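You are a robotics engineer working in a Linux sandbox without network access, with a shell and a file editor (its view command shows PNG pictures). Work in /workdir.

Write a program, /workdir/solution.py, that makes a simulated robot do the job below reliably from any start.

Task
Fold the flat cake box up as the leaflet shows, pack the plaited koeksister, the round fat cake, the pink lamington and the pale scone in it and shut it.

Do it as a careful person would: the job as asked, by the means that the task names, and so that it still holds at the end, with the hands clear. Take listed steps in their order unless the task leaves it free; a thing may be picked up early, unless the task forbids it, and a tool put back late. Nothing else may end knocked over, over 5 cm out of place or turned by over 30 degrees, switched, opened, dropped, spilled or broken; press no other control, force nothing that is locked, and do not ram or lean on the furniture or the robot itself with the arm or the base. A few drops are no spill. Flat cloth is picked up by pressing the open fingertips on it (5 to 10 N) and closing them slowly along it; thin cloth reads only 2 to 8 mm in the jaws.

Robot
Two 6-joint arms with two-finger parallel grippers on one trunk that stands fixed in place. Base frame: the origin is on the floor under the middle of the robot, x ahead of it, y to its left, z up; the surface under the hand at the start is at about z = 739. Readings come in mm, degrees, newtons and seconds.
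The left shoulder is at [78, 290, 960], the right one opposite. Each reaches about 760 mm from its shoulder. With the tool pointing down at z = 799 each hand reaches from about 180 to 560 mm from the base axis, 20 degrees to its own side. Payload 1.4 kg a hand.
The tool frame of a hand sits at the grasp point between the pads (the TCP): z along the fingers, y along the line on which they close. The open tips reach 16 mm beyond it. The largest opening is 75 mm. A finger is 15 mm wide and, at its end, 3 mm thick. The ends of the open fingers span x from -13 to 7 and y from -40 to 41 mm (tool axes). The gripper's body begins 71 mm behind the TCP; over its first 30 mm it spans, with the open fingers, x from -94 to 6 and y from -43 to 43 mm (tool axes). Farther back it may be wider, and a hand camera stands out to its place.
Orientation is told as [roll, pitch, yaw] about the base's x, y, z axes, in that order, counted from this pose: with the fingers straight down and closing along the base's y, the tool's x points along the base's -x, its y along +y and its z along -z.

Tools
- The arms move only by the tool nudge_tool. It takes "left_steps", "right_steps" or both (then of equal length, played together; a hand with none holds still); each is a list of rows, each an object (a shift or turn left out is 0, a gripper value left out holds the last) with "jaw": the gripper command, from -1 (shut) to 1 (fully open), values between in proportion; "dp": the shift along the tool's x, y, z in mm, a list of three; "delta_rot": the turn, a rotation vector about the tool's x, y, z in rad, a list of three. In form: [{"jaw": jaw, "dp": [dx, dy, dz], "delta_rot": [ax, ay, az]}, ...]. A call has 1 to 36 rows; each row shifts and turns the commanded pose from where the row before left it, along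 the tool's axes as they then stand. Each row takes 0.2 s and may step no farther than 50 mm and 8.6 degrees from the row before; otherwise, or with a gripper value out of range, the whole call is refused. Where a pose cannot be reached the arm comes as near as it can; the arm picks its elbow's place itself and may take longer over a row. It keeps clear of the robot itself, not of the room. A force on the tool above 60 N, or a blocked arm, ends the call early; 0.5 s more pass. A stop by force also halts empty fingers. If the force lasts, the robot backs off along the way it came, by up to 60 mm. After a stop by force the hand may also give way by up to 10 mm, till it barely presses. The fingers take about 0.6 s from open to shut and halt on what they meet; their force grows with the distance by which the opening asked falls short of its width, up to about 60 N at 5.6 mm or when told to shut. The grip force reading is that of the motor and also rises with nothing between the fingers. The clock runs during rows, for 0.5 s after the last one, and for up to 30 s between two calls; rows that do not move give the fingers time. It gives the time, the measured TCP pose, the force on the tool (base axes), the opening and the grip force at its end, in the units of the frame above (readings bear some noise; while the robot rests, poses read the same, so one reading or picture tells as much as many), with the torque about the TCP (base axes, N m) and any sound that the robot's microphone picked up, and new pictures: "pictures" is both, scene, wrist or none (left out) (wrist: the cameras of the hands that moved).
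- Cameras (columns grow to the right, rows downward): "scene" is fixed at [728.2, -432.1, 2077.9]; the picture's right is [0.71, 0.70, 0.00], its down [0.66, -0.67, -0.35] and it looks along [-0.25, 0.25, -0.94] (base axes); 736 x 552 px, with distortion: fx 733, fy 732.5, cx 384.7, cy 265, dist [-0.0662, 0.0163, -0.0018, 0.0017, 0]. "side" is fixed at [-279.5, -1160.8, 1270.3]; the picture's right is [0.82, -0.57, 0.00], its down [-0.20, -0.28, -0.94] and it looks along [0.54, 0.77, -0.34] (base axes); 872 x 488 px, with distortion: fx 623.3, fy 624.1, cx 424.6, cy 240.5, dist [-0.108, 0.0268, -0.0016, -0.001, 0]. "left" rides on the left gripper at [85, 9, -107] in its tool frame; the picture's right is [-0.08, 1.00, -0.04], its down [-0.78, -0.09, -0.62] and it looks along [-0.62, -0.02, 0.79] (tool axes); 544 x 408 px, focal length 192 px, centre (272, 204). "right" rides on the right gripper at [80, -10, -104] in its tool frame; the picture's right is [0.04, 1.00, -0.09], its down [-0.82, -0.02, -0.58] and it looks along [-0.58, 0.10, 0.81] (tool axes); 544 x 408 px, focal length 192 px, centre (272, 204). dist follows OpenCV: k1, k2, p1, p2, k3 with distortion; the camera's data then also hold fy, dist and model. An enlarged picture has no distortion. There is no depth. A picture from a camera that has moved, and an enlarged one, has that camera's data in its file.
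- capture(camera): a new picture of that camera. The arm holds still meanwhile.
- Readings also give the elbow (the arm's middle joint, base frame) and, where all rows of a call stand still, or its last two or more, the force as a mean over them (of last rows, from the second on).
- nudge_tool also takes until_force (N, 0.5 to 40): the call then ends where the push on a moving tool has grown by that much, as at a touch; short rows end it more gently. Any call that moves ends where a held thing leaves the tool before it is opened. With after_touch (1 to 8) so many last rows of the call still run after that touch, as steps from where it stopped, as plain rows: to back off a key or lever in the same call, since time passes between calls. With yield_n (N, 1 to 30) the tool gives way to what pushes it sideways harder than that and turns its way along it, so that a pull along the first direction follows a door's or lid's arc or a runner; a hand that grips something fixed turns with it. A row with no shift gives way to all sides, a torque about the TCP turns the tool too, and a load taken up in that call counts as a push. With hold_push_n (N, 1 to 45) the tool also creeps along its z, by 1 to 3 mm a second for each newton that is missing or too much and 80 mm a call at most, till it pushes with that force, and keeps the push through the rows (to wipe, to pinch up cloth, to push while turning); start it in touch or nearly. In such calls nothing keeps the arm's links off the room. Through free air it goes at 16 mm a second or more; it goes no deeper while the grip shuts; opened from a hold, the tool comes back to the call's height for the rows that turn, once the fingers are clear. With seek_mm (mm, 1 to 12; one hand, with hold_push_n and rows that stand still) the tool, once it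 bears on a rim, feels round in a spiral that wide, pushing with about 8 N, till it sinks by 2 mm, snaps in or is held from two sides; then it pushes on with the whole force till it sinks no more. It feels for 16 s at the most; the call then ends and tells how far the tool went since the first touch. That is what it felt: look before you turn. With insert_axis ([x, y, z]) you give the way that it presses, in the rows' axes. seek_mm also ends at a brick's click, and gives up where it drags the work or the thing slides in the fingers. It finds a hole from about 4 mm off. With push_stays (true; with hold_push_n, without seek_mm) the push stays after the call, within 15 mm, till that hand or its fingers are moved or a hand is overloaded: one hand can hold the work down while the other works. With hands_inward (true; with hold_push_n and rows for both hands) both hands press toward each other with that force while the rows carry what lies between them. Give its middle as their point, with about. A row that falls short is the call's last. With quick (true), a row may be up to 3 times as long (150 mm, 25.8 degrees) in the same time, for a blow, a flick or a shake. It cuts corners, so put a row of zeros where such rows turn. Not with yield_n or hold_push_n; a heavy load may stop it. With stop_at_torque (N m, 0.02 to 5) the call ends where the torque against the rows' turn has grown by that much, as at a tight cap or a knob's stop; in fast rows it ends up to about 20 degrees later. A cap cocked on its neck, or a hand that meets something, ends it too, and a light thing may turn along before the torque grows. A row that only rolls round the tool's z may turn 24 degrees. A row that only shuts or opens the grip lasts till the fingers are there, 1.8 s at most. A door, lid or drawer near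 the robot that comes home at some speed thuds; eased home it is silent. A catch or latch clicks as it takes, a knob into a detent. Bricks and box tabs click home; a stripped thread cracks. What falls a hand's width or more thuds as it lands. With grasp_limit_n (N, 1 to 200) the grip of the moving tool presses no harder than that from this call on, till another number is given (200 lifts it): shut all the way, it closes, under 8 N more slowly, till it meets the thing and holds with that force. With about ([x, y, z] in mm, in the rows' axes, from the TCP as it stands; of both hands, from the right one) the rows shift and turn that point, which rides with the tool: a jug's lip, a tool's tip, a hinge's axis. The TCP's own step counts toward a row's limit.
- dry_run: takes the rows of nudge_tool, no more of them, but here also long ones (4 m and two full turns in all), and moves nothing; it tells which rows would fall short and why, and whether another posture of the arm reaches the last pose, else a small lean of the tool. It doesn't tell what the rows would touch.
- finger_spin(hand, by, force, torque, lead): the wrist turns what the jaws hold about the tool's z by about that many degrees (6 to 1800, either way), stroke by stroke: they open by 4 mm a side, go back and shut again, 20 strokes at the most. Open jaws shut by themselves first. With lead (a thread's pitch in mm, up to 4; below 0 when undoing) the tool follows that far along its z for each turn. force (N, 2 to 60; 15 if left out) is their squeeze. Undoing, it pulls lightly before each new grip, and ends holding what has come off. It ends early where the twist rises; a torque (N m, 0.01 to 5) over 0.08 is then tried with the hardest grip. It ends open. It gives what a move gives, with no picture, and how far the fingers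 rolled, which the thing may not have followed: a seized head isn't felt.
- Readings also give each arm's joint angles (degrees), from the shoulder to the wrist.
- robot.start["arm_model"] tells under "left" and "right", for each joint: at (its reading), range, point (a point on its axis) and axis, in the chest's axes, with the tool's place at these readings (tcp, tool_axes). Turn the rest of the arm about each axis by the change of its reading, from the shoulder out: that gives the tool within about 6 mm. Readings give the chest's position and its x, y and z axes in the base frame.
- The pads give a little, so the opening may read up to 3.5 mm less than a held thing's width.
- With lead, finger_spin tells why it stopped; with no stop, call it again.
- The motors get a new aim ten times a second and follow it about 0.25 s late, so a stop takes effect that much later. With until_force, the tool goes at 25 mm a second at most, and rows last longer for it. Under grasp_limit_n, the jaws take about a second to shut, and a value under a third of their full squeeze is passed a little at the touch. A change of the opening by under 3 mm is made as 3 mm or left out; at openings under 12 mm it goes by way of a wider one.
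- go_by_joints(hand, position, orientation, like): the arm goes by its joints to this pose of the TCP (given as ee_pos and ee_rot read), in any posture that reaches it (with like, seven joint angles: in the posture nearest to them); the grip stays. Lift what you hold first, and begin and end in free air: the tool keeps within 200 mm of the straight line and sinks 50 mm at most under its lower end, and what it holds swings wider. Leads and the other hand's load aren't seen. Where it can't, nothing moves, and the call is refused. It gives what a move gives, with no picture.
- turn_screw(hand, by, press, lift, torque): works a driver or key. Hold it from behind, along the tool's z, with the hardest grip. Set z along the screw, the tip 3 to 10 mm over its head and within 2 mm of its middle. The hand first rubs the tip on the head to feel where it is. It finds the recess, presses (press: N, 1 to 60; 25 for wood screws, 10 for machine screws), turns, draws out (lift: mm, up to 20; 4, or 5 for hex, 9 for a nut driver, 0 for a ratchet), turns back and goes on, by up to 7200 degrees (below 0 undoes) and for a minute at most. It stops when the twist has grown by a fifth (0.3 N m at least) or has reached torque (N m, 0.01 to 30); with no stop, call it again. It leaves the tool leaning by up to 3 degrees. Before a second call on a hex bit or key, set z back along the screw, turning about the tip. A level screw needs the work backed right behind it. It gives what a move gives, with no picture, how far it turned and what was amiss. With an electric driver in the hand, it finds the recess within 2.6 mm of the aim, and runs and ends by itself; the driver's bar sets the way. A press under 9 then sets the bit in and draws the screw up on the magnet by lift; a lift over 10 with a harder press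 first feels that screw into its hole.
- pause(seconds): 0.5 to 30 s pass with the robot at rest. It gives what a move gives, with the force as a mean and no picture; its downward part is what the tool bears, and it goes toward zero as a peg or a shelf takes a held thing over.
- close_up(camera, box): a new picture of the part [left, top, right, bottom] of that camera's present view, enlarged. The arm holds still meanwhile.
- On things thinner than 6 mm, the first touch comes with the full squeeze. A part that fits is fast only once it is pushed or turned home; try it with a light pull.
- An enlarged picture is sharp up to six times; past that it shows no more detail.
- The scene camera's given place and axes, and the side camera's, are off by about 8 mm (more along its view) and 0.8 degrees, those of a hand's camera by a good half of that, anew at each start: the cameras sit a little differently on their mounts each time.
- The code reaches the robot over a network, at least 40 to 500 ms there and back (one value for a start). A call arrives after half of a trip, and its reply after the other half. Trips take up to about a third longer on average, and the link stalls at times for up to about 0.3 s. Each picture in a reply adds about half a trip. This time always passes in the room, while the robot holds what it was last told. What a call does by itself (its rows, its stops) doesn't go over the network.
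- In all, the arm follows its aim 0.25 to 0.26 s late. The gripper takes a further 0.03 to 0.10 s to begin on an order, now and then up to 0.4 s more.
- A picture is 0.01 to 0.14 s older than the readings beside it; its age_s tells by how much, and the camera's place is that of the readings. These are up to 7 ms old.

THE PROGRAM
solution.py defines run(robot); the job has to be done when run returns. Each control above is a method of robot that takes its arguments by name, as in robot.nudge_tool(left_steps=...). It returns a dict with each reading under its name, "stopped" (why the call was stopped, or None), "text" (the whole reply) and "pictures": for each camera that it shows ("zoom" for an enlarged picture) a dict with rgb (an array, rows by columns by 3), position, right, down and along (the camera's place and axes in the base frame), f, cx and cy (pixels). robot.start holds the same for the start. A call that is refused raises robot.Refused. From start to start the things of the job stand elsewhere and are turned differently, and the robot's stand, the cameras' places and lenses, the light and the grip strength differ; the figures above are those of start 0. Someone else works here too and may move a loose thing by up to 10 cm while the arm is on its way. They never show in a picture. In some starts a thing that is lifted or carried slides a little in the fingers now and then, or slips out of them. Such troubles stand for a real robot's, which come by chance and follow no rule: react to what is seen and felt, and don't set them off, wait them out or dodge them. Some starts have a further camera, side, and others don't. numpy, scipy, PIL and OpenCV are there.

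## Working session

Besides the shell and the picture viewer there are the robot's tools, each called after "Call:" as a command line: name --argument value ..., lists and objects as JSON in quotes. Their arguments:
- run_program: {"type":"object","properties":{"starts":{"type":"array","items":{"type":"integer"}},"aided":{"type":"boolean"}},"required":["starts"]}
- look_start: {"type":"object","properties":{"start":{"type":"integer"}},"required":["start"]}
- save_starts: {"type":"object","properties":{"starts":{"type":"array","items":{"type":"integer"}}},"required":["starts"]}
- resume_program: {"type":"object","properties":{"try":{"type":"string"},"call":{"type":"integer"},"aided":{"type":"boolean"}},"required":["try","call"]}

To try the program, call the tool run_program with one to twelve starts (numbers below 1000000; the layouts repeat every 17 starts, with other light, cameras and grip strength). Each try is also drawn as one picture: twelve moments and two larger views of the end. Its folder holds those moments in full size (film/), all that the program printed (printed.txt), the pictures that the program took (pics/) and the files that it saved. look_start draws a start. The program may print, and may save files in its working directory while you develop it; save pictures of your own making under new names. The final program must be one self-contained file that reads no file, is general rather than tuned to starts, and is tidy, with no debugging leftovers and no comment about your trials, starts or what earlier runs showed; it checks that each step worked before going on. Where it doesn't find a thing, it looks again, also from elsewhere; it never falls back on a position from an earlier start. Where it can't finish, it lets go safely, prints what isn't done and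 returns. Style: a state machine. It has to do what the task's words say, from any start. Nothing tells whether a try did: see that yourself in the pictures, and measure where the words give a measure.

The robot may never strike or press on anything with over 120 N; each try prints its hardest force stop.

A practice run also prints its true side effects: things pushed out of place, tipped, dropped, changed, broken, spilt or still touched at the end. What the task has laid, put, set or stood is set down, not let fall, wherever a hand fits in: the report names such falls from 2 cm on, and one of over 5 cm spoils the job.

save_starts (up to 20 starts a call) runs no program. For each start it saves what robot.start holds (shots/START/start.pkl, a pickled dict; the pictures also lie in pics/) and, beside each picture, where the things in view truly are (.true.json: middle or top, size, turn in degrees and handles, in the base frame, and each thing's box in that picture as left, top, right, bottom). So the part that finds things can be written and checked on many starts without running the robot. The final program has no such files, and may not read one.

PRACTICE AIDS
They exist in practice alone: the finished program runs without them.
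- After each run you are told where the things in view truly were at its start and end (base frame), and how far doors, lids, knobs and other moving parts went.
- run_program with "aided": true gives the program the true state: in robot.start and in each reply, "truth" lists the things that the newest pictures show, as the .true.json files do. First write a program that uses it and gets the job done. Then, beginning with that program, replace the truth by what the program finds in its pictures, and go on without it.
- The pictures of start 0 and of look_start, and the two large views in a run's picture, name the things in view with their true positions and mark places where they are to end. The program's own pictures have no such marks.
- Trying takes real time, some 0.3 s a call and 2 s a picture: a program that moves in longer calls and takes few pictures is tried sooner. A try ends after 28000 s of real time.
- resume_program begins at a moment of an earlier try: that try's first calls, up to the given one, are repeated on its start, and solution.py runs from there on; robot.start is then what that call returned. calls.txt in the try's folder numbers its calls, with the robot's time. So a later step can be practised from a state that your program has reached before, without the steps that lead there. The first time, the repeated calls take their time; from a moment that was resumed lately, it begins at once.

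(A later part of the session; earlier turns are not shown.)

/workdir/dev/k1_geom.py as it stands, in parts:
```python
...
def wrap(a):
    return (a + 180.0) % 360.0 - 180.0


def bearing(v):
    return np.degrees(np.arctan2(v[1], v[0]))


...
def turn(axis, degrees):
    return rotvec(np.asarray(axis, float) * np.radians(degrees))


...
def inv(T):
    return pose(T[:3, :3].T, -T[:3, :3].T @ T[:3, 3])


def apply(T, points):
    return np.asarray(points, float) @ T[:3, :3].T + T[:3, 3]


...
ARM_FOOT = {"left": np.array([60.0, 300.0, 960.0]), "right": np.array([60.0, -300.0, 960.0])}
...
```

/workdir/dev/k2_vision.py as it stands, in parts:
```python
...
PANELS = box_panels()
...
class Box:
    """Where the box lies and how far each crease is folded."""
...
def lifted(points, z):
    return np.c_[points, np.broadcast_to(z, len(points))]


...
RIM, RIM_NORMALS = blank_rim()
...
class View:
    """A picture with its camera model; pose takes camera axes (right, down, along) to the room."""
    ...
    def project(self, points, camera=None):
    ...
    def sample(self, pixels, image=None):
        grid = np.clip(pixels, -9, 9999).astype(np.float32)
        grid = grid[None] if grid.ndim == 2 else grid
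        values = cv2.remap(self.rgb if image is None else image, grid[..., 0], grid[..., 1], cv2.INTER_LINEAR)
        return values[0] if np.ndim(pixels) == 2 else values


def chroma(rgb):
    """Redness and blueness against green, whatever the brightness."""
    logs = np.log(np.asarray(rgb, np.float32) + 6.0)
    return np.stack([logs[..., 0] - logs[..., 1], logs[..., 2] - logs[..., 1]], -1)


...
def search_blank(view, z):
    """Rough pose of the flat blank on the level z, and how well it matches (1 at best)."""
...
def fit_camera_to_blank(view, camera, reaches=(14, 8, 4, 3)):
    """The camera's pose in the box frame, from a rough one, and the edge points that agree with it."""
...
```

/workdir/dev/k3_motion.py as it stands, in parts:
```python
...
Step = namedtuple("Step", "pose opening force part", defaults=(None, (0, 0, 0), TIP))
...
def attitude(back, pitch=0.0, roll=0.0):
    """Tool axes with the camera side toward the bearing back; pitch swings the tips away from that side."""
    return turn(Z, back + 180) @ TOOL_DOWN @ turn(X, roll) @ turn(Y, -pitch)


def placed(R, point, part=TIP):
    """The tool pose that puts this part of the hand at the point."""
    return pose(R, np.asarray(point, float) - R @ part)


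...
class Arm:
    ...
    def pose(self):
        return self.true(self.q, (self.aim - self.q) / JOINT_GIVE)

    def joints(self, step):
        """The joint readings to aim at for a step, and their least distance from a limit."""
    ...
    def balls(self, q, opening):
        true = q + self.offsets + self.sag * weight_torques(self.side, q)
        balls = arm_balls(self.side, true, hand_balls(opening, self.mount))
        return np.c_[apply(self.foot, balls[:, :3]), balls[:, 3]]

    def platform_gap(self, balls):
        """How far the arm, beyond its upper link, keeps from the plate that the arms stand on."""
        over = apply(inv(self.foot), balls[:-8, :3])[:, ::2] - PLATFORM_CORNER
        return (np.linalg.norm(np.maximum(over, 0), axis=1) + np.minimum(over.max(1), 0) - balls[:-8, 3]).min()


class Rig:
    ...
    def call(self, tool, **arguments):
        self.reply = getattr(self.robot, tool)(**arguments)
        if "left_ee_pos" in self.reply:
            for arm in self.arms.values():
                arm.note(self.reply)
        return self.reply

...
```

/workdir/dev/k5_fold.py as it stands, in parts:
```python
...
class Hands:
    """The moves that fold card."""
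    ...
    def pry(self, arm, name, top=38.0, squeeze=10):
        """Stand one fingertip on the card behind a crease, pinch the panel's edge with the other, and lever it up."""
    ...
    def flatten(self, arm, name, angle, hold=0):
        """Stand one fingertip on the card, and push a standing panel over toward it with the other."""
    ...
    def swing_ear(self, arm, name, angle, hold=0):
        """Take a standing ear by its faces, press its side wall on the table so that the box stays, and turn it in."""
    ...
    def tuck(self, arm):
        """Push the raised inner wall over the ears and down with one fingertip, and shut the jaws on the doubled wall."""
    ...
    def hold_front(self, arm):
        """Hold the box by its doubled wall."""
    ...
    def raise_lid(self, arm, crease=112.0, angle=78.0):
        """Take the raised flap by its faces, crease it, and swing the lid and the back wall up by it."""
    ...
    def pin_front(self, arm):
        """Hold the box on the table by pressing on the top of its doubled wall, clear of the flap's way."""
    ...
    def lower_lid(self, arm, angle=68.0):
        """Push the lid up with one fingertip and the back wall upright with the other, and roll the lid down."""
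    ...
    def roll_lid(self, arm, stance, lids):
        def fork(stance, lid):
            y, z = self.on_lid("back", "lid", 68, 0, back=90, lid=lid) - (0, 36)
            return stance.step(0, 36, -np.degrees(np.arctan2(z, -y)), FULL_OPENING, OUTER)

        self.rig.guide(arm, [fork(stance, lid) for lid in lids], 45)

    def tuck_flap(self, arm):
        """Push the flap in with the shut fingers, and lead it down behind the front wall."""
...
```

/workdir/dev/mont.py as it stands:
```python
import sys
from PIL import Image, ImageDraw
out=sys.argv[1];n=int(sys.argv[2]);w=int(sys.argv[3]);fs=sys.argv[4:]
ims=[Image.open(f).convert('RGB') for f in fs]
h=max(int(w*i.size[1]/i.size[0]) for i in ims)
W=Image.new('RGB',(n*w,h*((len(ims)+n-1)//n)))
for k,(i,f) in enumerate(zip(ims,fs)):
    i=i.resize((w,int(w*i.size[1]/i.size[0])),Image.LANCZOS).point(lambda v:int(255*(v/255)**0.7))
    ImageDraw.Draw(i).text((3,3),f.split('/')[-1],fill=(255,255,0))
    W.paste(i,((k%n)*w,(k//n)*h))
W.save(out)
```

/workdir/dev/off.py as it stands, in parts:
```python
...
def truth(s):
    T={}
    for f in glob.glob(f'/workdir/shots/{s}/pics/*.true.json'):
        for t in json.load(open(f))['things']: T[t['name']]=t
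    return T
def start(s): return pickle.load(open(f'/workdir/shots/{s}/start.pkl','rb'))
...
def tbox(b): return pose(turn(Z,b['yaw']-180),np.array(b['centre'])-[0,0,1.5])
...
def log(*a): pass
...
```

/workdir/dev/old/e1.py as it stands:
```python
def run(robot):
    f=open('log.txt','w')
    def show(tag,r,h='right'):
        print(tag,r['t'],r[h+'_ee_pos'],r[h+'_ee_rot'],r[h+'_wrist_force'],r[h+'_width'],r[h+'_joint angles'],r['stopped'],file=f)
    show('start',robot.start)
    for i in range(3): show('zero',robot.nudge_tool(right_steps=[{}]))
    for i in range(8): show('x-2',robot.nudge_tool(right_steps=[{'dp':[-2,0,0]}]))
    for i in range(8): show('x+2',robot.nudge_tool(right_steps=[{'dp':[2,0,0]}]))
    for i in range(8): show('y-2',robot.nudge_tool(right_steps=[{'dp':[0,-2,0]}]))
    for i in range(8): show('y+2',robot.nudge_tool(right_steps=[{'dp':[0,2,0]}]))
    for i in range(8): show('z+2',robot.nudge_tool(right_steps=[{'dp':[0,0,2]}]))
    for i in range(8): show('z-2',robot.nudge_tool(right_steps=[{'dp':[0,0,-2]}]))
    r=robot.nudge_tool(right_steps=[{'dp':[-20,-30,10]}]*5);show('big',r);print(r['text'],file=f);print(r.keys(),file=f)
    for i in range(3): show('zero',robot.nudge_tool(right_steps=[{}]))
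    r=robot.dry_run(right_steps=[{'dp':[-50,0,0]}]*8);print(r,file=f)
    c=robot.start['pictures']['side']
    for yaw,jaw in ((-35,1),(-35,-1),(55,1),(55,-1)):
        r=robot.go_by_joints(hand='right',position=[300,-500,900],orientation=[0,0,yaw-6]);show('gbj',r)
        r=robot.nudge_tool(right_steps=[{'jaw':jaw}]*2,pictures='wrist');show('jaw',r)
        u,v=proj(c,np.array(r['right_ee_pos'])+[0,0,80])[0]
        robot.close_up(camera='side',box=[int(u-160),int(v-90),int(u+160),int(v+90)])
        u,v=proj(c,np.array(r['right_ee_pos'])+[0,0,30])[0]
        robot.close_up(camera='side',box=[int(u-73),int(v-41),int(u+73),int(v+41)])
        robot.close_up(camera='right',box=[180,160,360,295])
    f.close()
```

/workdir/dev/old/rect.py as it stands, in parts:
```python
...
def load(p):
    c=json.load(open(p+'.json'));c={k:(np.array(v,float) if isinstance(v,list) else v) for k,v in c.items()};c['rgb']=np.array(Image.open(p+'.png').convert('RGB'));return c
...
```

```bash
cd /workdir/dev; grep -n "def tip_corners" old/k3_v1.py; sed -n '/def tip_corners/,$p' old/k3_v1.py; ls ../runs | tail -5; ls ../runs/$(ls ../runs | tail -1); du -sh ../runs; df -h /workdir | tail -1
```

```text
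153:def tip_corners(width):
def tip_corners(width):
    return np.array([[5.5, sign * (width / 2 + 1.1), 15.7] for sign in (-1, 1)])


def find_tips(view, mount, width):
    """Pixels of the two dark fingertips against a lighter ground, or None."""
    found = []
    for corner in tip_corners(width):
        tip, shank = view.project(np.array([corner, corner - (4, 0, 25)]), mount)
        length, ahead = np.linalg.norm(tip - shank), unit(tip - shank)
        rows, columns = np.indices(view.rgb.shape[:2])
        near = np.hypot(columns - tip[0], rows - tip[1]) < 1.1 * length
        grey = cv2.GaussianBlur(view.rgb[..., :2].mean(-1), (0, 0), 0.8)
        dark, light = np.percentile(grey[near], (2, 60))
        labels, count = ndimage.label(ndimage.binary_opening(near & (grey < (dark + light) / 2)))
        if count == 0 or light < 1.6 * dark:
            return None
        finger = np.argwhere(labels == 1 + np.argmax(np.bincount(labels.ravel())[1:]))[:, ::-1]
        reach = finger @ ahead
        end = finger[reach > reach.max() - 0.05 * length].mean(0)
        found.append(end + (reach.max() - end @ ahead) * ahead)
        if np.linalg.norm(found[-1] - tip) > 0.85 * length:
            return None
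    return np.array(found)


def fit_arm(arm, sightings, tips):
    """Fit the arm's errors to (reading, camera pose) pairs and to its fingertips' pixels; gives the misses in mm."""
    def misses(errors):
        arm.set_errors(errors)
        parts = []
        for reading, camera in sightings:
            off = inv(arm.true(reading) @ pose(p=TIP)) @ camera @ inv(arm.mount) @ pose(p=TIP)
            parts.append(np.r_[off[:3, 3] / 0.7, np.degrees(log_rot(off[:3, :3])) / 0.15])
        for view, width, pixels in tips:
            parts.append((view.project(tip_corners(width), arm.mount) - pixels).ravel() * 450 / view.focal[0])
        return np.concatenate(parts + [errors])

    fit = least_squares(misses, arm.errors, loss="soft_l1", f_scale=2.0, max_nfev=8)
    return 0.7 * np.linalg.norm(misses(fit.x)[:6 * len(sightings)].reshape(-1, 6)[:, :3], axis=1)


def survey_poses(arm, blank, count):
    """Varied hand poses above the blank from which its edge shows well, in a short order."""
    poses, joints = [], []
    for x, y, z in itertools.product((-40, 60), (-120, 0, 90, 180), (60, 130)):
        point = apply(blank, (x, y, z))
        for swing, pitch, roll in itertools.product((-80, -40, 0, 40, 80), (-10, 20, 45, 60), (-45, -20, 0, 20, 45)):
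            T = placed(attitude(bearing(ARM_FOOT[arm.side] - point) + swing, pitch, roll), point)
            camera = T @ arm.mount
            q, margin = inverse(arm.side, T)
            if margin > 9 and camera[2, 3] > blank[2, 3] + 70 and arm.platform_gap(arm.balls(T)) > 35:
                pixels = arm.lens.project(apply(blank, lifted(RIM[::4], CARD)), camera)
                if (arm.lens.shows(pixels) & (pixels[:, 1] < arm.lens.centre[1] + 25)).mean() > 0.4:
                    poses.append(T)
                    joints.append(q * (1.5, 1.5, 1, 1, 1, 0.6))
    if len(poses) < count:
        raise Trouble("the %s hand can't get a look at the flat box" % arm.side)
    joints = np.array(joints)
    chosen = [int(np.argmin(np.linalg.norm(joints - joints.mean(0), axis=1)))]
    while len(chosen) < count:
        chosen.append(int(np.argmax(np.linalg.norm(joints[:, None] - joints[chosen], axis=2).min(1))))
    return [poses[k] for k in chosen[:1] + sorted(chosen[1:], key=lambda k: joints[k, 5])]


def joint_path(arm, goal, floor):
    """Poses from the present goal to a new one by way of the joints, with the tool no lower than floor."""
    a, b = arm.joints(arm.goal)[0], arm.joints(goal)[0]
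    path = [arm.true(forward(arm.side, a + s * (b - a))[0]) for s in np.linspace(0, 1, 3 + int(np.abs(b - a).max() / 14))[1:-1]]
    return [shifted(T, max(0.0, floor - T[2, 3]) * Z) for T in path] + [goal]


def calibrate(rig, side, blank):
    arm, sightings, tips = rig.arms[side], [], []
    for T in survey_poses(arm, blank, 10):
        rig.move(45, FULL_OPENING, 1, **{side: joint_path(arm, T, blank[2, 3] + 75)})
        view = rig.look(side)
        rough = align_roughly(view, inv(blank) @ view.pose, (inv(blank) @ arm.pose)[:3, 3])
        camera, matches = fit_camera_to_blank(view, rough)
        if camera is None or len(matches[0]) < 80:
            continue
        sightings.append((arm.reading, blank @ camera))
        view.pose = camera
        pixels = view.project(tip_corners(arm.width), arm.mount)
        behind = view.on_level(pixels, CARD)
        if len(tips) < 2 and (np.abs(behind[:, 0]) < 105).all() and (np.abs(behind[:, 1] + 70) < 190).all():
            close = rig.look(side, np.r_[pixels.mean(0) - (92, 69), pixels.mean(0) + (92, 69)])
            found = find_tips(close, arm.mount, arm.width)
            tips += [] if found is None else [(close, arm.width, found)]
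        if len(sightings) in (1, 4):
            fit_arm(arm, sightings, tips)
    return fit_arm(arm, sightings, tips), tips

042_start4
043_start4
044_start4
045_start4
046_start4
calls.txt
film
film.png
log.txt
marks.pkl
pics
printed.txt
rec.pkl
solution.py
329M	../runs
/dev/vda        252G  1.8G   80G   3% /
```

```bash
cd /workdir; python3 dev/mont.py pics/m.png 2 640 shots/4/pics/000_scene.png shots/4/pics/000_right.png shots/4/pics/000_left.png $(ls runs/046_start4/pics/*.png | tail -1); for r in runs/0*; do echo $r $(ls $r/pics 2>/dev/null| grep -c png); done | tr '\n' ' '
```

```text
runs/002_start14 13 runs/003_start0 20 runs/004_start16 56 runs/004_start4 56 runs/005_start11 29 runs/006_start4 4 runs/007_start4 30 runs/008_start4 7 runs/009_start4 11 runs/010_start4 13 runs/011_start4 12 runs/012_start4 12 runs/013_start4 5 runs/014_start4 4 runs/015_start4 5 runs/016_start4 5 runs/017_start4 5 runs/018_start4 5 runs/019_start4 5 runs/020_start4 5 runs/021_start4 4 runs/022_start4 4 runs/023_start4 8 runs/024_start4 4 runs/025_start4 0 runs/026_start4 0 runs/027_start4 4 runs/028_start4 4 runs/029_start4 3 runs/030_start4 0 runs/031_start4 4 runs/032_start4 1 runs/033_start4 4 runs/034_start4 4 runs/035_start4 1 runs/036_start4 1 runs/037_start4 1 runs/038_start4 2 runs/039_start4 1 runs/040_start4 3 runs/041_start4 2 runs/042_start4 1 runs/043_start4 1 runs/044_start4 1 runs/045_start4 3 runs/046_start4 2 
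```

View /workdir/pics/m.png

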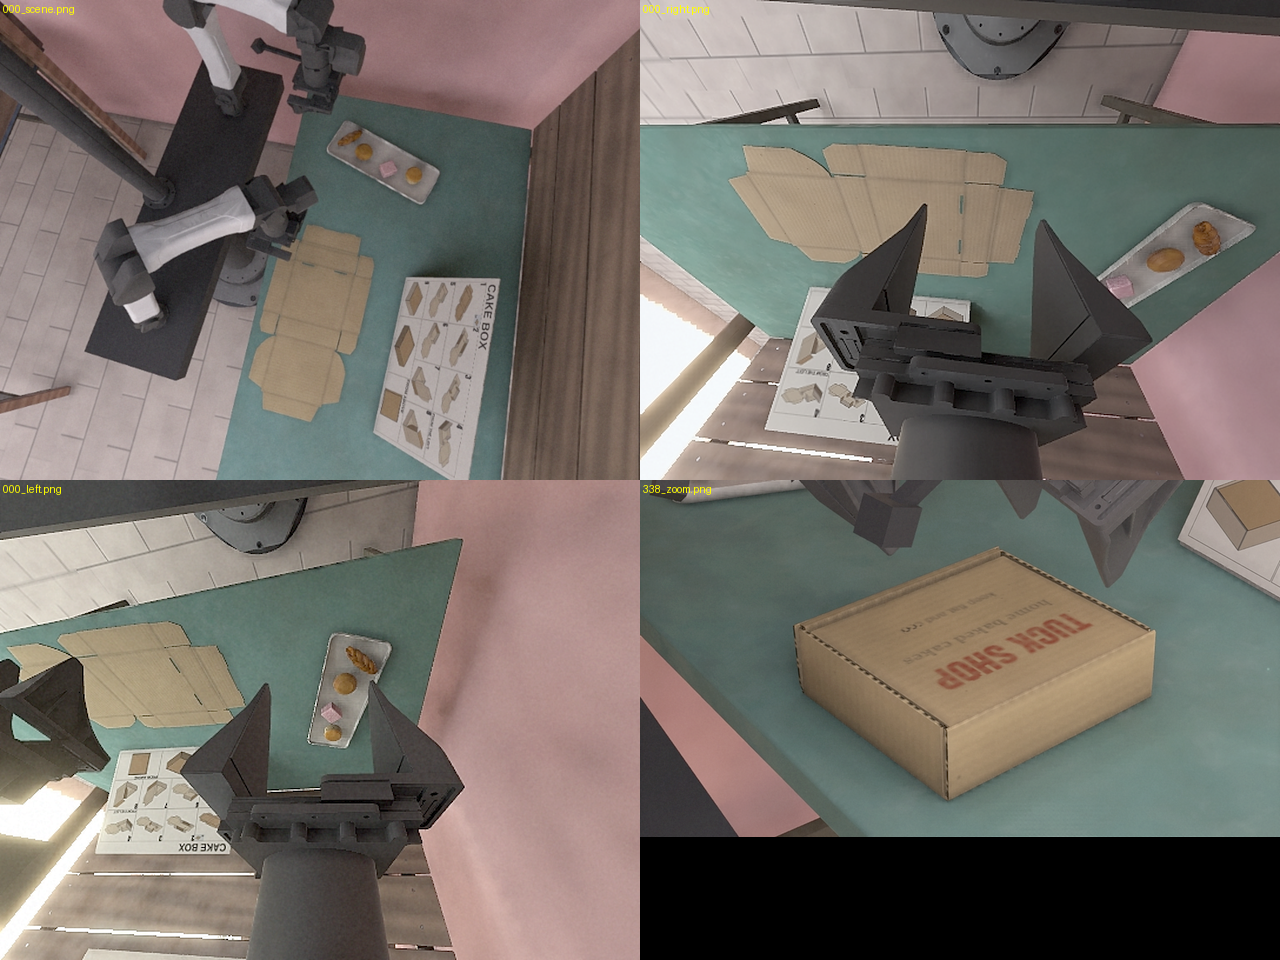

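```bash
cd /workdir; python3 - <<'E'
import glob,json
from PIL import Image
seen=set()
for f in sorted(glob.glob('runs/*/pics/*zoom.png')):
    c=json.load(open(f[:-4]+'.json'));s=Image.open(f).size
    k=(f.split('/')[1],s)
    if k not in seen: seen.add(k);print(f,s,round(c['f']),[round(v) for v in c['position']])
E
cat runs/007_start4/calls.txt | head -30 | cut -c1-200
```

```text
runs/002_start14/pics/001_zoom.png (736, 550) 1252 [255, -78, 1813]
runs/003_start0/pics/070_zoom.png (872, 487) 1660 [-280, -1161, 1270]
runs/003_start0/pics/072_zoom.png (544, 408) 579 [234, -456, 1003]
runs/005_start11/pics/029_zoom.png (544, 408) 489 [238, -215, 969]
runs/007_start4/pics/026_zoom.png (544, 408) 499 [428, 6, 939]
runs/008_start4/pics/019_zoom.png (544, 408) 541 [573, -218, 856]
runs/008_start4/pics/054_zoom.png (872, 487) 1868 [30, -804, 1232]
runs/009_start4/pics/098_zoom.png (544, 408) 541 [291, -248, 859]
runs/009_start4/pics/139_zoom.png (872, 487) 1857 [30, -804, 1232]
runs/010_start4/pics/012_zoom.png (544, 408) 1075 [284, -251, 856]
runs/010_start4/pics/085_zoom.png (872, 487) 1868 [30, -804, 1232]
runs/011_start4/pics/005_zoom.png (872, 487) 2998 [30, -804, 1232]
runs/012_start4/pics/005_zoom.png (872, 487) 2998 [30, -804, 1232]
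runs/013_start4/pics/056_zoom.png (872, 487) 2122 [30, -804, 1232]
runs/015_start4/pics/033_zoom.png (872, 487) 2136 [30, -804, 1232]
runs/016_start4/pics/100_zoom.png (872, 487) 2119 [30, -804, 1232]
runs/017_start4/pics/046_zoom.png (872, 487) 2117 [30, -804, 1232]
runs/018_start4/pics/055_zoom.png (872, 487) 2120 [30, -804, 1232]
runs/019_start4/pics/045_zoom.png (872, 487) 2310 [30, -804, 1232]
runs/020_start4/pics/113_zoom.png (872, 487) 2340 [30, -804, 1232]
runs/023_start4/pics/139_zoom.png (872, 487) 1747 [30, -804, 1232]
runs/027_start4/pics/135_zoom.png (872, 487) 1724 [30, -804, 1232]
runs/028_start4/pics/137_zoom.png (872, 487) 1724 [30, -804, 1232]
runs/029_start4/pics/183_zoom.png (872, 487) 2566 [30, -804, 1232]
runs/031_start4/pics/154_zoom.png (872, 487) 1713 [30, -804, 1232]
runs/032_start4/pics/156_zoom.png (872, 487) 1713 [30, -804, 1232]
runs/033_start4/pics/201_zoom.png (872, 487) 2516 [30, -804, 1232]
runs/034_start4/pics/157_zoom.png (872, 487) 1713 [30, -804, 1232]
runs/035_start4/pics/198_zoom.png (872, 487) 2539 [30, -804, 1232]
runs/036_start4/pics/202_zoom.png (872, 487) 2514 [30, -804, 1232]
runs/037_start4/pics/275_zoom.png (872, 487) 1726 [30, -804, 1232]
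runs/038_start4/pics/277_zoom.png (872, 487) 1726 [30, -804, 1232]
runs/039_start4/pics/278_zoom.png (872, 487) 1726 [30, -804, 1232]
runs/040_start4/pics/304_zoom.png (872, 487) 1868 [30, -804, 1232]
runs/041_start4/pics/328_zoom.png (872, 487) 1853 [30, -804, 1232]
runs/042_start4/pics/355_zoom.png (872, 487) 1893 [30, -804, 1232]
runs/043_start4/pics/282_zoom.png (872, 487) 1852 [30, -804, 1232]
runs/044_start4/pics/284_zoom.png (872, 487) 1839 [30, -804, 1232]
runs/045_start4/pics/307_zoom.png (872, 487) 1839 [30, -804, 1232]
runs/046_start4/pics/325_zoom.png (872, 487) 1851 [30, -804, 1232]
1 3.5 s nudge_tool
2 7.6 s nudge_tool
3 7.8 s capture
4 12.7 s nudge_tool
5 12.9 s capture
6 15.5 s nudge_tool
7 15.7 s capture
8 19.7 s nudge_tool
9 19.9 s capture
10 25.5 s nudge_tool
11 25.7 s capture
12 28.3 s nudge_tool
13 28.6 s capture
14 33.3 s nudge_tool
15 33.6 s capture
16 38.7 s nudge_tool
17 39.0 s capture
18 42.3 s nudge_tool
19 42.6 s capture
20 43.0 s close_up
21 47.0 s nudge_tool
22 47.2 s capture
23 53.4 s nudge_tool
24 57.2 s nudge_tool
25 57.4 s capture
26 57.9 s close_up
27 62.6 s nudge_tool
28 62.9 s capture
29 65.8 s nudge_tool
30 66.1 s capture
```

```bash
cd /workdir; cat > /tmp/a.py <<'E'
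exec(open('/workdir/dev/off.py').read())
for s in range(17):
    T=truth(s);o=f'{s:2d} '
    t=T['enamel cake tray'];o+=f"tray {np.round(t['centre'][:2])} yaw{t['yaw']:.0f} {np.round(t['size'])} | "
    for n in ('plaited koeksister','round fat cake','pink lamington','pale scone'):
        c=np.array(T[n]['centre']);l=turn(Z,-t['yaw'])@(c-t['centre'])
        o+=f"{n.split()[-1][:3]} L{np.linalg.norm((c-ARM_FOOT['left'])[:2]):.0f} R{np.linalg.norm((c-ARM_FOOT['right'])[:2]):.0f} ({l[0]:.0f},{l[1]:.0f},{c[2]-T['flat cake box']['centre'][2]+1.5:.0f}) "+(f"a{wrap(2*(T[n]['yaw']-t['yaw']))/2:.0f} " if n[1] in'li' else '')
    print(o)
print(T['enamel cake tray'],T['pale scone'])
E
python3 /tmp/a.py; python3 dev/mont.py pics/m.png 5 330 $(for s in 0 1 2 3 5 6 7 8 9 10 11 12 13 14 15; do echo shots/$s/pics/000_scene.png; done)
```

```text
 0 tray [485. 144.] yaw-49 [134. 297.  13.] | koe L401 R499 (-9,-117,14) a30 cak L415 R570 (-19,-47,20) lam L481 R651 (10,38,20) a22 sco L496 R725 (-24,108,18) Traceback (most recent call last):
  File "/tmp/a.py", line 4, in <module>
    t=T['enamel cake tray'];o+=f"tray {np.round(t['centre'][:2])} yaw{t['yaw']:.0f} {np.round(t['size'])} | "
      ~^^^^^^^^^^^^^^^^^^^^
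KeyError: 'enamel cake tray'
```

View /workdir/pics/m.png

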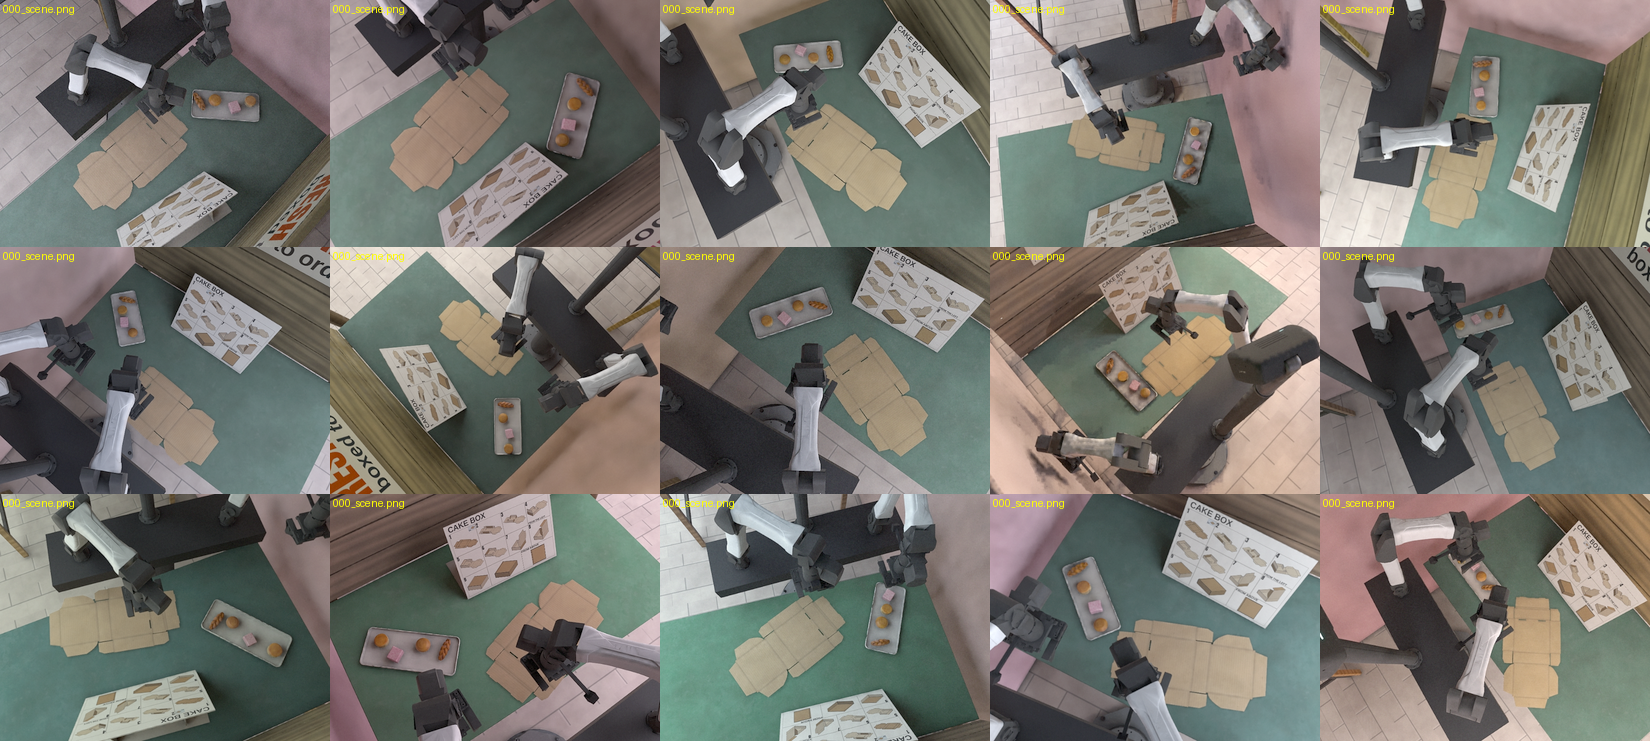

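```bash
cd /workdir; cat > /tmp/a.py <<'E'
exec(open('/workdir/dev/off.py').read())
for s in range(17):
    T=truth(s);o=f'{s:2d} '
    t=[v for k,v in T.items() if 'tray' in k]
    print([k for k in T if 'box' not in k]) if s<2 or not t else 0
    t=t[0] if t else T['flat cake box']
    o+=f"{np.round(t['centre'][:2])} y{t['yaw']:.0f} {np.round(t['size'][:2])} | "
    for n in ('plaited koeksister','round fat cake','pink lamington','pale scone'):
        c=np.array(T[n]['centre']);l=turn(Z,-t['yaw'])@(c-t['centre'])
        o+=f"{n.split()[-1][:1]} L{np.linalg.norm((c-ARM_FOOT['left'])[:2]):.0f} R{np.linalg.norm((c-ARM_FOOT['right'])[:2]):.0f} "+(f"a{wrap(2*(T[n]['yaw']-bearing(c-ARM_FOOT['left'])))/2:.0f} " if n[1] in'li' else '')
    print(o)
print(T['pale scone'],T['plaited koeksister'])
E
python3 /tmp/a.py
```

```text
['plaited koeksister', 'round fat cake', 'pink lamington', 'pale scone', 'enamel cake tray']
 0 [485. 144.] y-49 [134. 297.] | k L401 R499 a15 c L415 R570 l L481 R651 a-10 s L496 R725 
['plaited koeksister', 'round fat cake', 'pink lamington', 'pale scone']
 1 [ 426. -342.] y-172 [173. 163.] | k L624 R713 a19 c L799 R713 l L747 R704 a66 s L675 R692 
['plaited koeksister', 'round fat cake', 'pink lamington', 'pale scone']
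 2 [ 440. -336.] y-160 [173. 163.] | k L651 R679 a-89 c L446 R574 l L521 R637 a-35 s L575 R624 
['plaited koeksister', 'round fat cake', 'pink lamington', 'pale scone']
 3 [ 473. -204.] y153 [173. 163.] | k L701 R753 a-49 c L632 R704 l L556 R693 a-30 s L480 R649 
 4 [509. 306.] y-106 [125. 336.] | k L338 R731 a37 c L386 R727 l L469 R747 a39 s L547 R798 
['plaited koeksister', 'round fat cake', 'pink lamington', 'pale scone']
 5 [ 360. -262.] y174 [173. 163.] | k L339 R589 a35 c L377 R551 l L414 R476 a58 s L469 R448 
['plaited koeksister', 'round fat cake', 'pink lamington', 'pale scone']
 6 [ 411. -185.] y176 [173. 163.] | k L711 R907 a-67 c L604 R712 l L606 R772 a51 s L646 R840 
['plaited koeksister', 'round fat cake', 'pink lamington', 'pale scone']
 7 [ 411. -175.] y-171 [173. 163.] | k L528 R674 a-30 c L572 R746 l L591 R822 a65 s L645 R901 
['plaited koeksister', 'round fat cake', 'pink lamington', 'pale scone']
 8 [ 509. -290.] y154 [173. 163.] | k L685 R722 a-56 c L619 R723 l L538 R674 a-84 s L478 R681 
['plaited koeksister', 'round fat cake', 'pink lamington', 'pale scone']
 9 [ 323. -163.] y175 [173. 163.] | k L539 R634 a-33 c L352 R463 l L397 R508 a-43 s L461 R564 
10 [556. 208.] y79 [135. 331.] | k L624 R798 a52 c L547 R748 l L468 R703 a-77 s L376 R655 
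['plaited koeksister', 'round fat cake', 'pink lamington', 'pale scone']
11 [ 319. -180.] y174 [173. 163.] | k L406 R583 a-33 c L410 R643 l L486 R727 a17 s L548 R828 
['plaited koeksister', 'round fat cake', 'pink lamington', 'pale scone']
12 [ 463. -175.] y-163 [173. 163.] | k L606 R706 a-35 c L645 R785 l L653 R864 a-54 s L727 R934 
13 [439. 239.] y60 [139. 318.] | k L498 R674 a-85 c L408 R646 l L290 R650 a-47 s L352 R651 
['plaited koeksister', 'round fat cake', 'pink lamington', 'pale scone']
14 [435. -64.] y-167 [173. 163.] | k L577 R883 a-40 c L419 R649 l L464 R716 a-49 s L514 R804 
15 [409. 232.] y3 [128. 329.] | k L408 R557 a-5 c L378 R611 l L366 R668 a14 s L327 R708 
16 [413. 222.] y43 [138. 342.] | k L473 R631 a52 c L261 R646 l L318 R635 a86 s L385 R621 
{'name': 'pale scone', 'centre': [431.0, 198.0, 760.0], 'size': [49.0, 49.0, 28.0], 'yaw': -85.0, 'tilt': 0, 'foot_top_z': [746.0, 774.0], 'box': [245, 160, 269, 185]} {'name': 'plaited koeksister', 'centre': [507.0, 145.0, 756.0], 'size': [84.0, 30.0, 21.0], 'yaw': 33.0, 'tilt': 0, 'foot_top_z': [746.0, 767.0], 'box': [222, 189, 250, 214]}
```

```bash
cd /workdir
cat > /tmp/a.py <<'E'
exec(open('/workdir/dev/off.py').read())
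for s in range(17):
    T=truth(s);st=start(s);v=View(st['pictures']['scene']);B=tbox(T['flat cake box'])
    cam,m=fit_camera_to_blank(v,inv(search_blank(v,739)[0])@v.pose,(6,4,3));v.pose=B@cam
    def col(p,r=6):
        g=np.array(list(itertools.product((-r,0,r),(-r,0,r),(0,))));c=np.median(v.sample(v.project(np.array(p)+g)),0);return np.r_[chroma(c),np.log(c[1]+6)]
    card=col(apply(B,(0,-220,3)));o=f'{s:2d} card{card} '
    tb=np.median([col(p) for p in apply(B,lifted(RIM[::9]+15*RIM_NORMALS[::9],0))],0);o+=f'tab{tb-card} '
    P=[]
    for n in ('plaited koeksister','round fat cake','pink lamington','pale scone'):
        c=np.array(T[n]['centre']);o+=f"{n.split()[-1][:1]}{col(c+(0,0,10))-card} ";P.append(c)
    P=np.array(P);u=np.linalg.svd(P-P.mean(0))[2];o+=f"tray{np.median([col(P.mean(0)-(0,0,12)+a*u[0]+b*u[1],2) for a in(-100,-50,0,50,100) for b in(-42,42)],0)-card}"
    print(o.replace('0.','.').replace('  ',' '),np.round(st['left_ee_pos']),np.round(st['right_ee_pos']))
E
python3 /tmp/a.py
```

```text
 0 card[ .15 -.14 4.9 ] tab[-.36 .1 -.47] k[ .29 -.52 -.87] c[ .27 -.59 -.69] l[ .09 .23 -.29] s[ .25 -.33 -.65] tray[-.13 .16 -.47] [301. 145. 994.] [ 309. -126.  950.]
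 1 card[ .24 -.2  4.73] tab[-.43 .12 -.28] k[ .31 -.38 -1.01] c[ .21 -.46 -.64] l[ .13 .33 -.25] s[ .3 -.7 -.65] tray[-.11 .22 -.43] [270.  31. 962.] [ 313. -240.  988.]
 2 card[ .12 -.28 4.97] tab[-.35 .18 -.49] k[ .38 -.86 -.88] c[ .23 -.57 -.69] l[ .13 .34 -.25] s[ .28 -.34 -.62] tray[-.09 .26 -.29] [288. 419. 955.] [ 333. -212.  956.]
 3 card[ .15 -.28 4.88] tab[-.41 .19 -.34] k[ .35 -.21 -.91] c[ .3 -.62 -.56] l[ .14 .41 -.17] s[ .31 -.64 -.42] tray[-.11 .27 -.38] [267. 454. 948.] [ 361. -216.  950.]
 4 card[ .18 -.26 4.74] tab[-.43 .24 -.23] k[ .17 -.17 -.84] c[ .25 -.52 -.78] l[ .15 .31 -.26] s[ .26 -.5 -.58] tray[-.08 .22 -.38] [ 276.  283. 1020.] [271. -36. 944.]
 5 card[ .14 -.29 5.04] tab[-.45 .19 -.2 ] k[ .26 -.14 -.84] c[ .29 -.57 -.63] l[ .13 .32 -.22] s[ .29 -.55 -.48] tray[-.1  .25 -.38] [284. 428. 997.] [ 340. -199.  952.]
 6 card[ .16 -.17 4.78] tab[-.35 .16 -.31] k[ .19 -.25 -.73] c[ .31 -.41 -.76] l[ .12 .35 -.25] s[ .23 -.49 -.66] tray[-.13 .23 -.35] [306. 130. 961.] [ 304. -136. 1012.]
 7 card[ .18 -.32 4.92] tab[-.39 .23 -.55] k[ .44 -.44 -1.03] c[ .27 -.43 -.68] l[ .13 .37 -.37] s[ .26 -.41 -.74] tray[-.12 .27 -.26] [329. 220. 976.] [324. -81. 953.]
 8 card[ .13 -.27 4.86] tab[-.39 .19 -.38] k[ .43 -.62 -.99] c[ .35 -.52 -.83] l[ .14 .34 -.29] s[ .3 -.45 -.68] tray[-.09 .26 -.33] [277. 444. 976.] [ 304. -137. 1012.]
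 9 card[ .26 -.42 4.99] tab[-.26 .27 -.48] k[ .25 -.26 -.8 ] c[ .23 -.39 -.61] l[ .14 .38 -.21] s[ .24 -.48 -.45] tray[-.1  .3 -.47] [261. 464. 947.] [ 359. -161.  947.]
10 card[ .11 -.23 4.79] tab[-.37 .23 -.47] k[ .32 -.43 -.98] c[ .26 -.44 -.84] l[ .16 .27 -.32] s[ .28 -.6 -.66] tray[-.09 .19 -.3 ] [ 306.  132. 1008.] [ 299. -150.  987.]
11 card[ .1 -.26 4.91] tab[-.47 .18 -.46] k[ .4 -.31 -.95] c[ .3 -.33 -.79] l[ .12 .26 -.35] s[ .33 -.46 -.74] tray[-.12 .18 -.29] [225. 503. 952.] [321. -92. 953.]
12 card[ .26 -.22 4.76] tab[-.55 .05 -.17] k[ .38 -.42 -.81] c[ .31 -.43 -.63] l[ .18 .36 -.32] s[ .4 -.84 -.72] tray[-.14 .23 -.24] [335. 210. 990.] [322. -88. 945.]
13 card[ .06 -.19 5. ] tab[-.54 .03 -.38] k[ .36 -.44 -.86] c[ .26 -.51 -.57] l[ .1  .28 -.2 ] s[ .27 -.56 -.57] tray[-.1 .2 -.3] [312. 242. 974.] [267. -57. 994.]
14 card[ .14 -.2  5.03] tab[-.43 .19 -.46] k[ .37 -.4 -.96] c[ .31 -.44 -.76] l[ .12 .34 -.2 ] s[ .31 -.32 -.68] tray[-.12 .22 -.25] [292. 265. 999.] [271. -24. 961.]
15 card[ .23 -.34 5.04] tab[-.42 .18 -.41] k[ .32 -.44 -.76] c[ .29 -.45 -.63] l[-.08 .23 -1.05] s[-.12 .37 -1.54] tray[-.1  .26 -.29] [331. 216. 960.] [ 259.  -90. 1009.]
16 card[ .21 -.18 5.11] tab[-.46 .2 -.45] k[-.06 .22 -.63] c[ .34 -.39 -.69] l[ .12 .33 -.2 ] s[-.2  .31 -1.56] tray[-.14 .32 -.32] [338. 205. 978.] [264. -67. 997.]
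```

```bash
cd /workdir; cat > dev/feas.py <<'E'
exec(open('/workdir/dev/off.py').read())
def snap(*a): pass
class Rb: start=start(4)
class DRig(Rig):
    def move(s,arm,steps,speed=0,opening=None,rest=0,**k):
        for st in steps:
            aim,m=arm.joints(st);b=arm.balls(aim,st.opening or 0)
            s.m=min(s.m,m,arm.platform_gap(b)-6);arm.aim=aim;arm.q=arm.joints(Step(st.pose))[0]
            if st.opening is not None: arm.width=st.opening
    def guide(s,arm,steps,*a): s.move(arm,steps)
    def wait(s,t): pass
class DRoom(Room):
    def go(s,arm,step,**k): s.rig.move(arm,[step])
def mk(x,y,psi):
    rig=DRig(Rb);box=Box(pose(turn(Z,psi),(x,y,739)));room=DRoom(rig,box);rig.m=99
    rig.move(rig.left,[Step(placed(attitude(180),[300,300,940]),0)]);return rig,box,room,Hands(rig,room,box)
def run(rig,f):
    rig.m=99
    try: f()
    except Trouble: return -9
    return max(-9,int(rig.m))
def fold(x,y,psi):
    rig,box,room,h=mk(x,y,psi);R=rig.right;o={}
    def side(n): h.pry(R,n);box.folds[n]=46;h.pry(R,n);box.folds[n]=77;h.flatten(R,n,170);box.folds[n]=95
    def pr(n,**k): h.pry(R,n);box.folds.update(k);h.pry(R,n)
    o['nS']=run(rig,lambda:side('near side'));o['fS']=run(rig,lambda:side('far side'))
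    box.folds.update({'near side':95,'far side':95})
    for n,a in(('far back ear','fB'),('near back ear','nB'),('near front ear','nF'),('far front ear','fF')):
        box.folds[n]=-43;o[a]=run(rig,lambda:h.swing_ear(R,n,158));box.folds[n]=91
    o['T']=run(rig,lambda:pr('top',top=0,inner=46));box.folds.update(top=0,inner=76);o['F']=run(rig,lambda:pr('front',front=32));box.folds['front']=50
    o['tk']=run(rig,lambda:h.tuck(R));return o
def lid(x,y,psi):
    rig,box,room,h=mk(x,y,psi);R,L=rig.right,rig.left;o={}
    box.folds.update({n:90 for n in PANELS if 'side' in n or 'ear' in n[4:] or n in('front','top','inner')})
    def side(n): h.pry(R,n);box.folds[n]=46;h.pry(R,n);box.folds[n]=77;h.flatten(R,n,170);box.folds[n]=95
    o['nW']=run(rig,lambda:side('near wing'));o['fW']=run(rig,lambda:side('far wing'));box.folds.update({'near wing':95,'far wing':95})
    o['Fl']=run(rig,lambda:h.pry(R,'flap'));box.folds['flap']=45
    o['hf']=run(rig,lambda:h.hold_front(L));o['ra']=run(rig,lambda:h.raise_lid(R));box.folds.update(back=28,flap=57)
    rig.move(R,[Step(placed(attitude(180),[250,-450,960]),0)])
    o['pin']=run(rig,lambda:h.pin_front(L));st=[];o['lo']=run(rig,lambda:st.append(h.lower_lid(R)));box.folds.update(back=90,lid=66)
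    o['tf']=run(rig,lambda:h.tuck_flap(L));o['ro']=run(rig,lambda:h.roll_lid(R,st[0],(80,93))) if st else -9
    return o
if __name__=='__main__':
    f,ys=(fold,(-150,-220,-290,-360)) if sys.argv[1]=='fold' else (lid,(-60,-120,-180,-240))
    for psi in(-15,0,15):
      for x in(370,400,430,460):
        print(psi,x,end=' ')
        for y in ys:
            o=f(x,y,psi);print(f'| {y}:',' '.join(f'{k}{v}' for k,v in sorted(o.items(),key=lambda p:p[1])[:4] if v<6).ljust(22),end='')
        print(flush=True)
E
export OMP_NUM_THREADS=1; (python3 dev/feas.py fold > /tmp/f1.txt &  python3 dev/feas.py lid > /tmp/f2.txt; wait); cat /tmp/f1.txt /tmp/f2.txt
```

```text
-15 370 | -150: nB-9 T-9 nF1          | -220: nB-9 T-7              | -290: nB-9 F0 T2 fF5        | -360: nB-9 fF4 fB5          
-15 400 | -150: nB2 nF4 fF4           | -220: nB-9                  | -290: nB-4 fF5              | -360: nB0 fF4               
-15 430 | -150: fF-9 nB4              | -220:                       | -290:                       | -360: fF4                   
-15 460 | -150: fF-9 nB5              | -220: fF-9 nS3 nB5          | -290: fF-9 nS4              | -360: nS4 fF4               
0 370 | -150: T-9 nS2               | -220: nS-9 T-9              | -290: nS-9 T-2 F1 fB4       | -360: nS-9 T1 F3 fB4        
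0 400 | -150: fF5                   | -220:                       | -290: fB4                   | -360: fB5                   
0 430 | -150: fF-9                  | -220: fF4                   | -290: fB5                   | -360:                       
0 460 | -150: nS-9 fF-9             | -220: nS-9 fF-9             | -290: fB5                   | -360: fB-8                  
15 370 | -150: nS-9 nF-9 T-9 fF5     | -220: nF-9 T-9              | -290: nF-9 T-9              | -360: nF-9 T-9              
15 400 | -150: nF2                   | -220: nF0 fF4               | -290: nF-2 T5               | -360: nF-9 T1 fB4           
15 430 | -150: nS5 fF5               | -220:                       | -290:                       | -360: fB5                   
15 460 | -150: nS-9 fS-9 fB-9 fF-9   | -220: fB0 fS4 nS5           | -290: fB-9                  | -360: fB-9 nS5              
-15 370 | -60: nW-9 ra-9 lo-9 ro-9   | -120: nW-9 ra-9 lo-9 ro-9   | -180: nW-9 fW-9 lo-9 ro-9   | -240: nW-9 fW-9 lo-9 ro-9   
-15 400 | -60: ra-9 lo-9 fW-6 nW5    | -120: nW-9 lo-9 fW-4 ra-2   | -180: nW-9 lo-9 fW4         | -240: nW-9 lo-9             
-15 430 | -60: ra-9                  | -120: lo-3                  | -180: lo-3                  | -240: lo-3                  
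-15 460 | -60: ra-9                  | -120:                       | -180:                       | -240:                       
0 370 | -60: ra3                   | -120: ra1                   | -180: ra4                   | -240: lo1 ra5               
0 400 | -60: ra3                   | -120: ra1                   | -180:                       | -240:                       
0 430 | -60: ra1                   | -120: ra-1                  | -180:                       | -240: nW-9                  
0 460 | -60: nW-9                  | -120: nW-7                  | -180: nW-9 ra3              | -240: nW-9 ra0              
15 370 | -60:                       | -120: lo0                   | -180: lo-2                  | -240: hf-9 lo-9 ro-9 ra3    
15 400 | -60:                       | -120: nW-9 lo-2             | -180: nW-9 lo-4             | -240: hf-9 lo-9 ro-9 nW2    
15 430 | -60: nW-9 fW-9             | -120: nW3                   | -180: nW-9 ra-9 lo-8        | -240: nW-9 hf-9 lo-9 ro-9   
15 460 | -60: nW-9 fW-9             | -120: nW-9 fW-9             | -180: nW-9 fW-9 lo-9        | -240: nW-9 fW-9 hf-9 lo-9   
```

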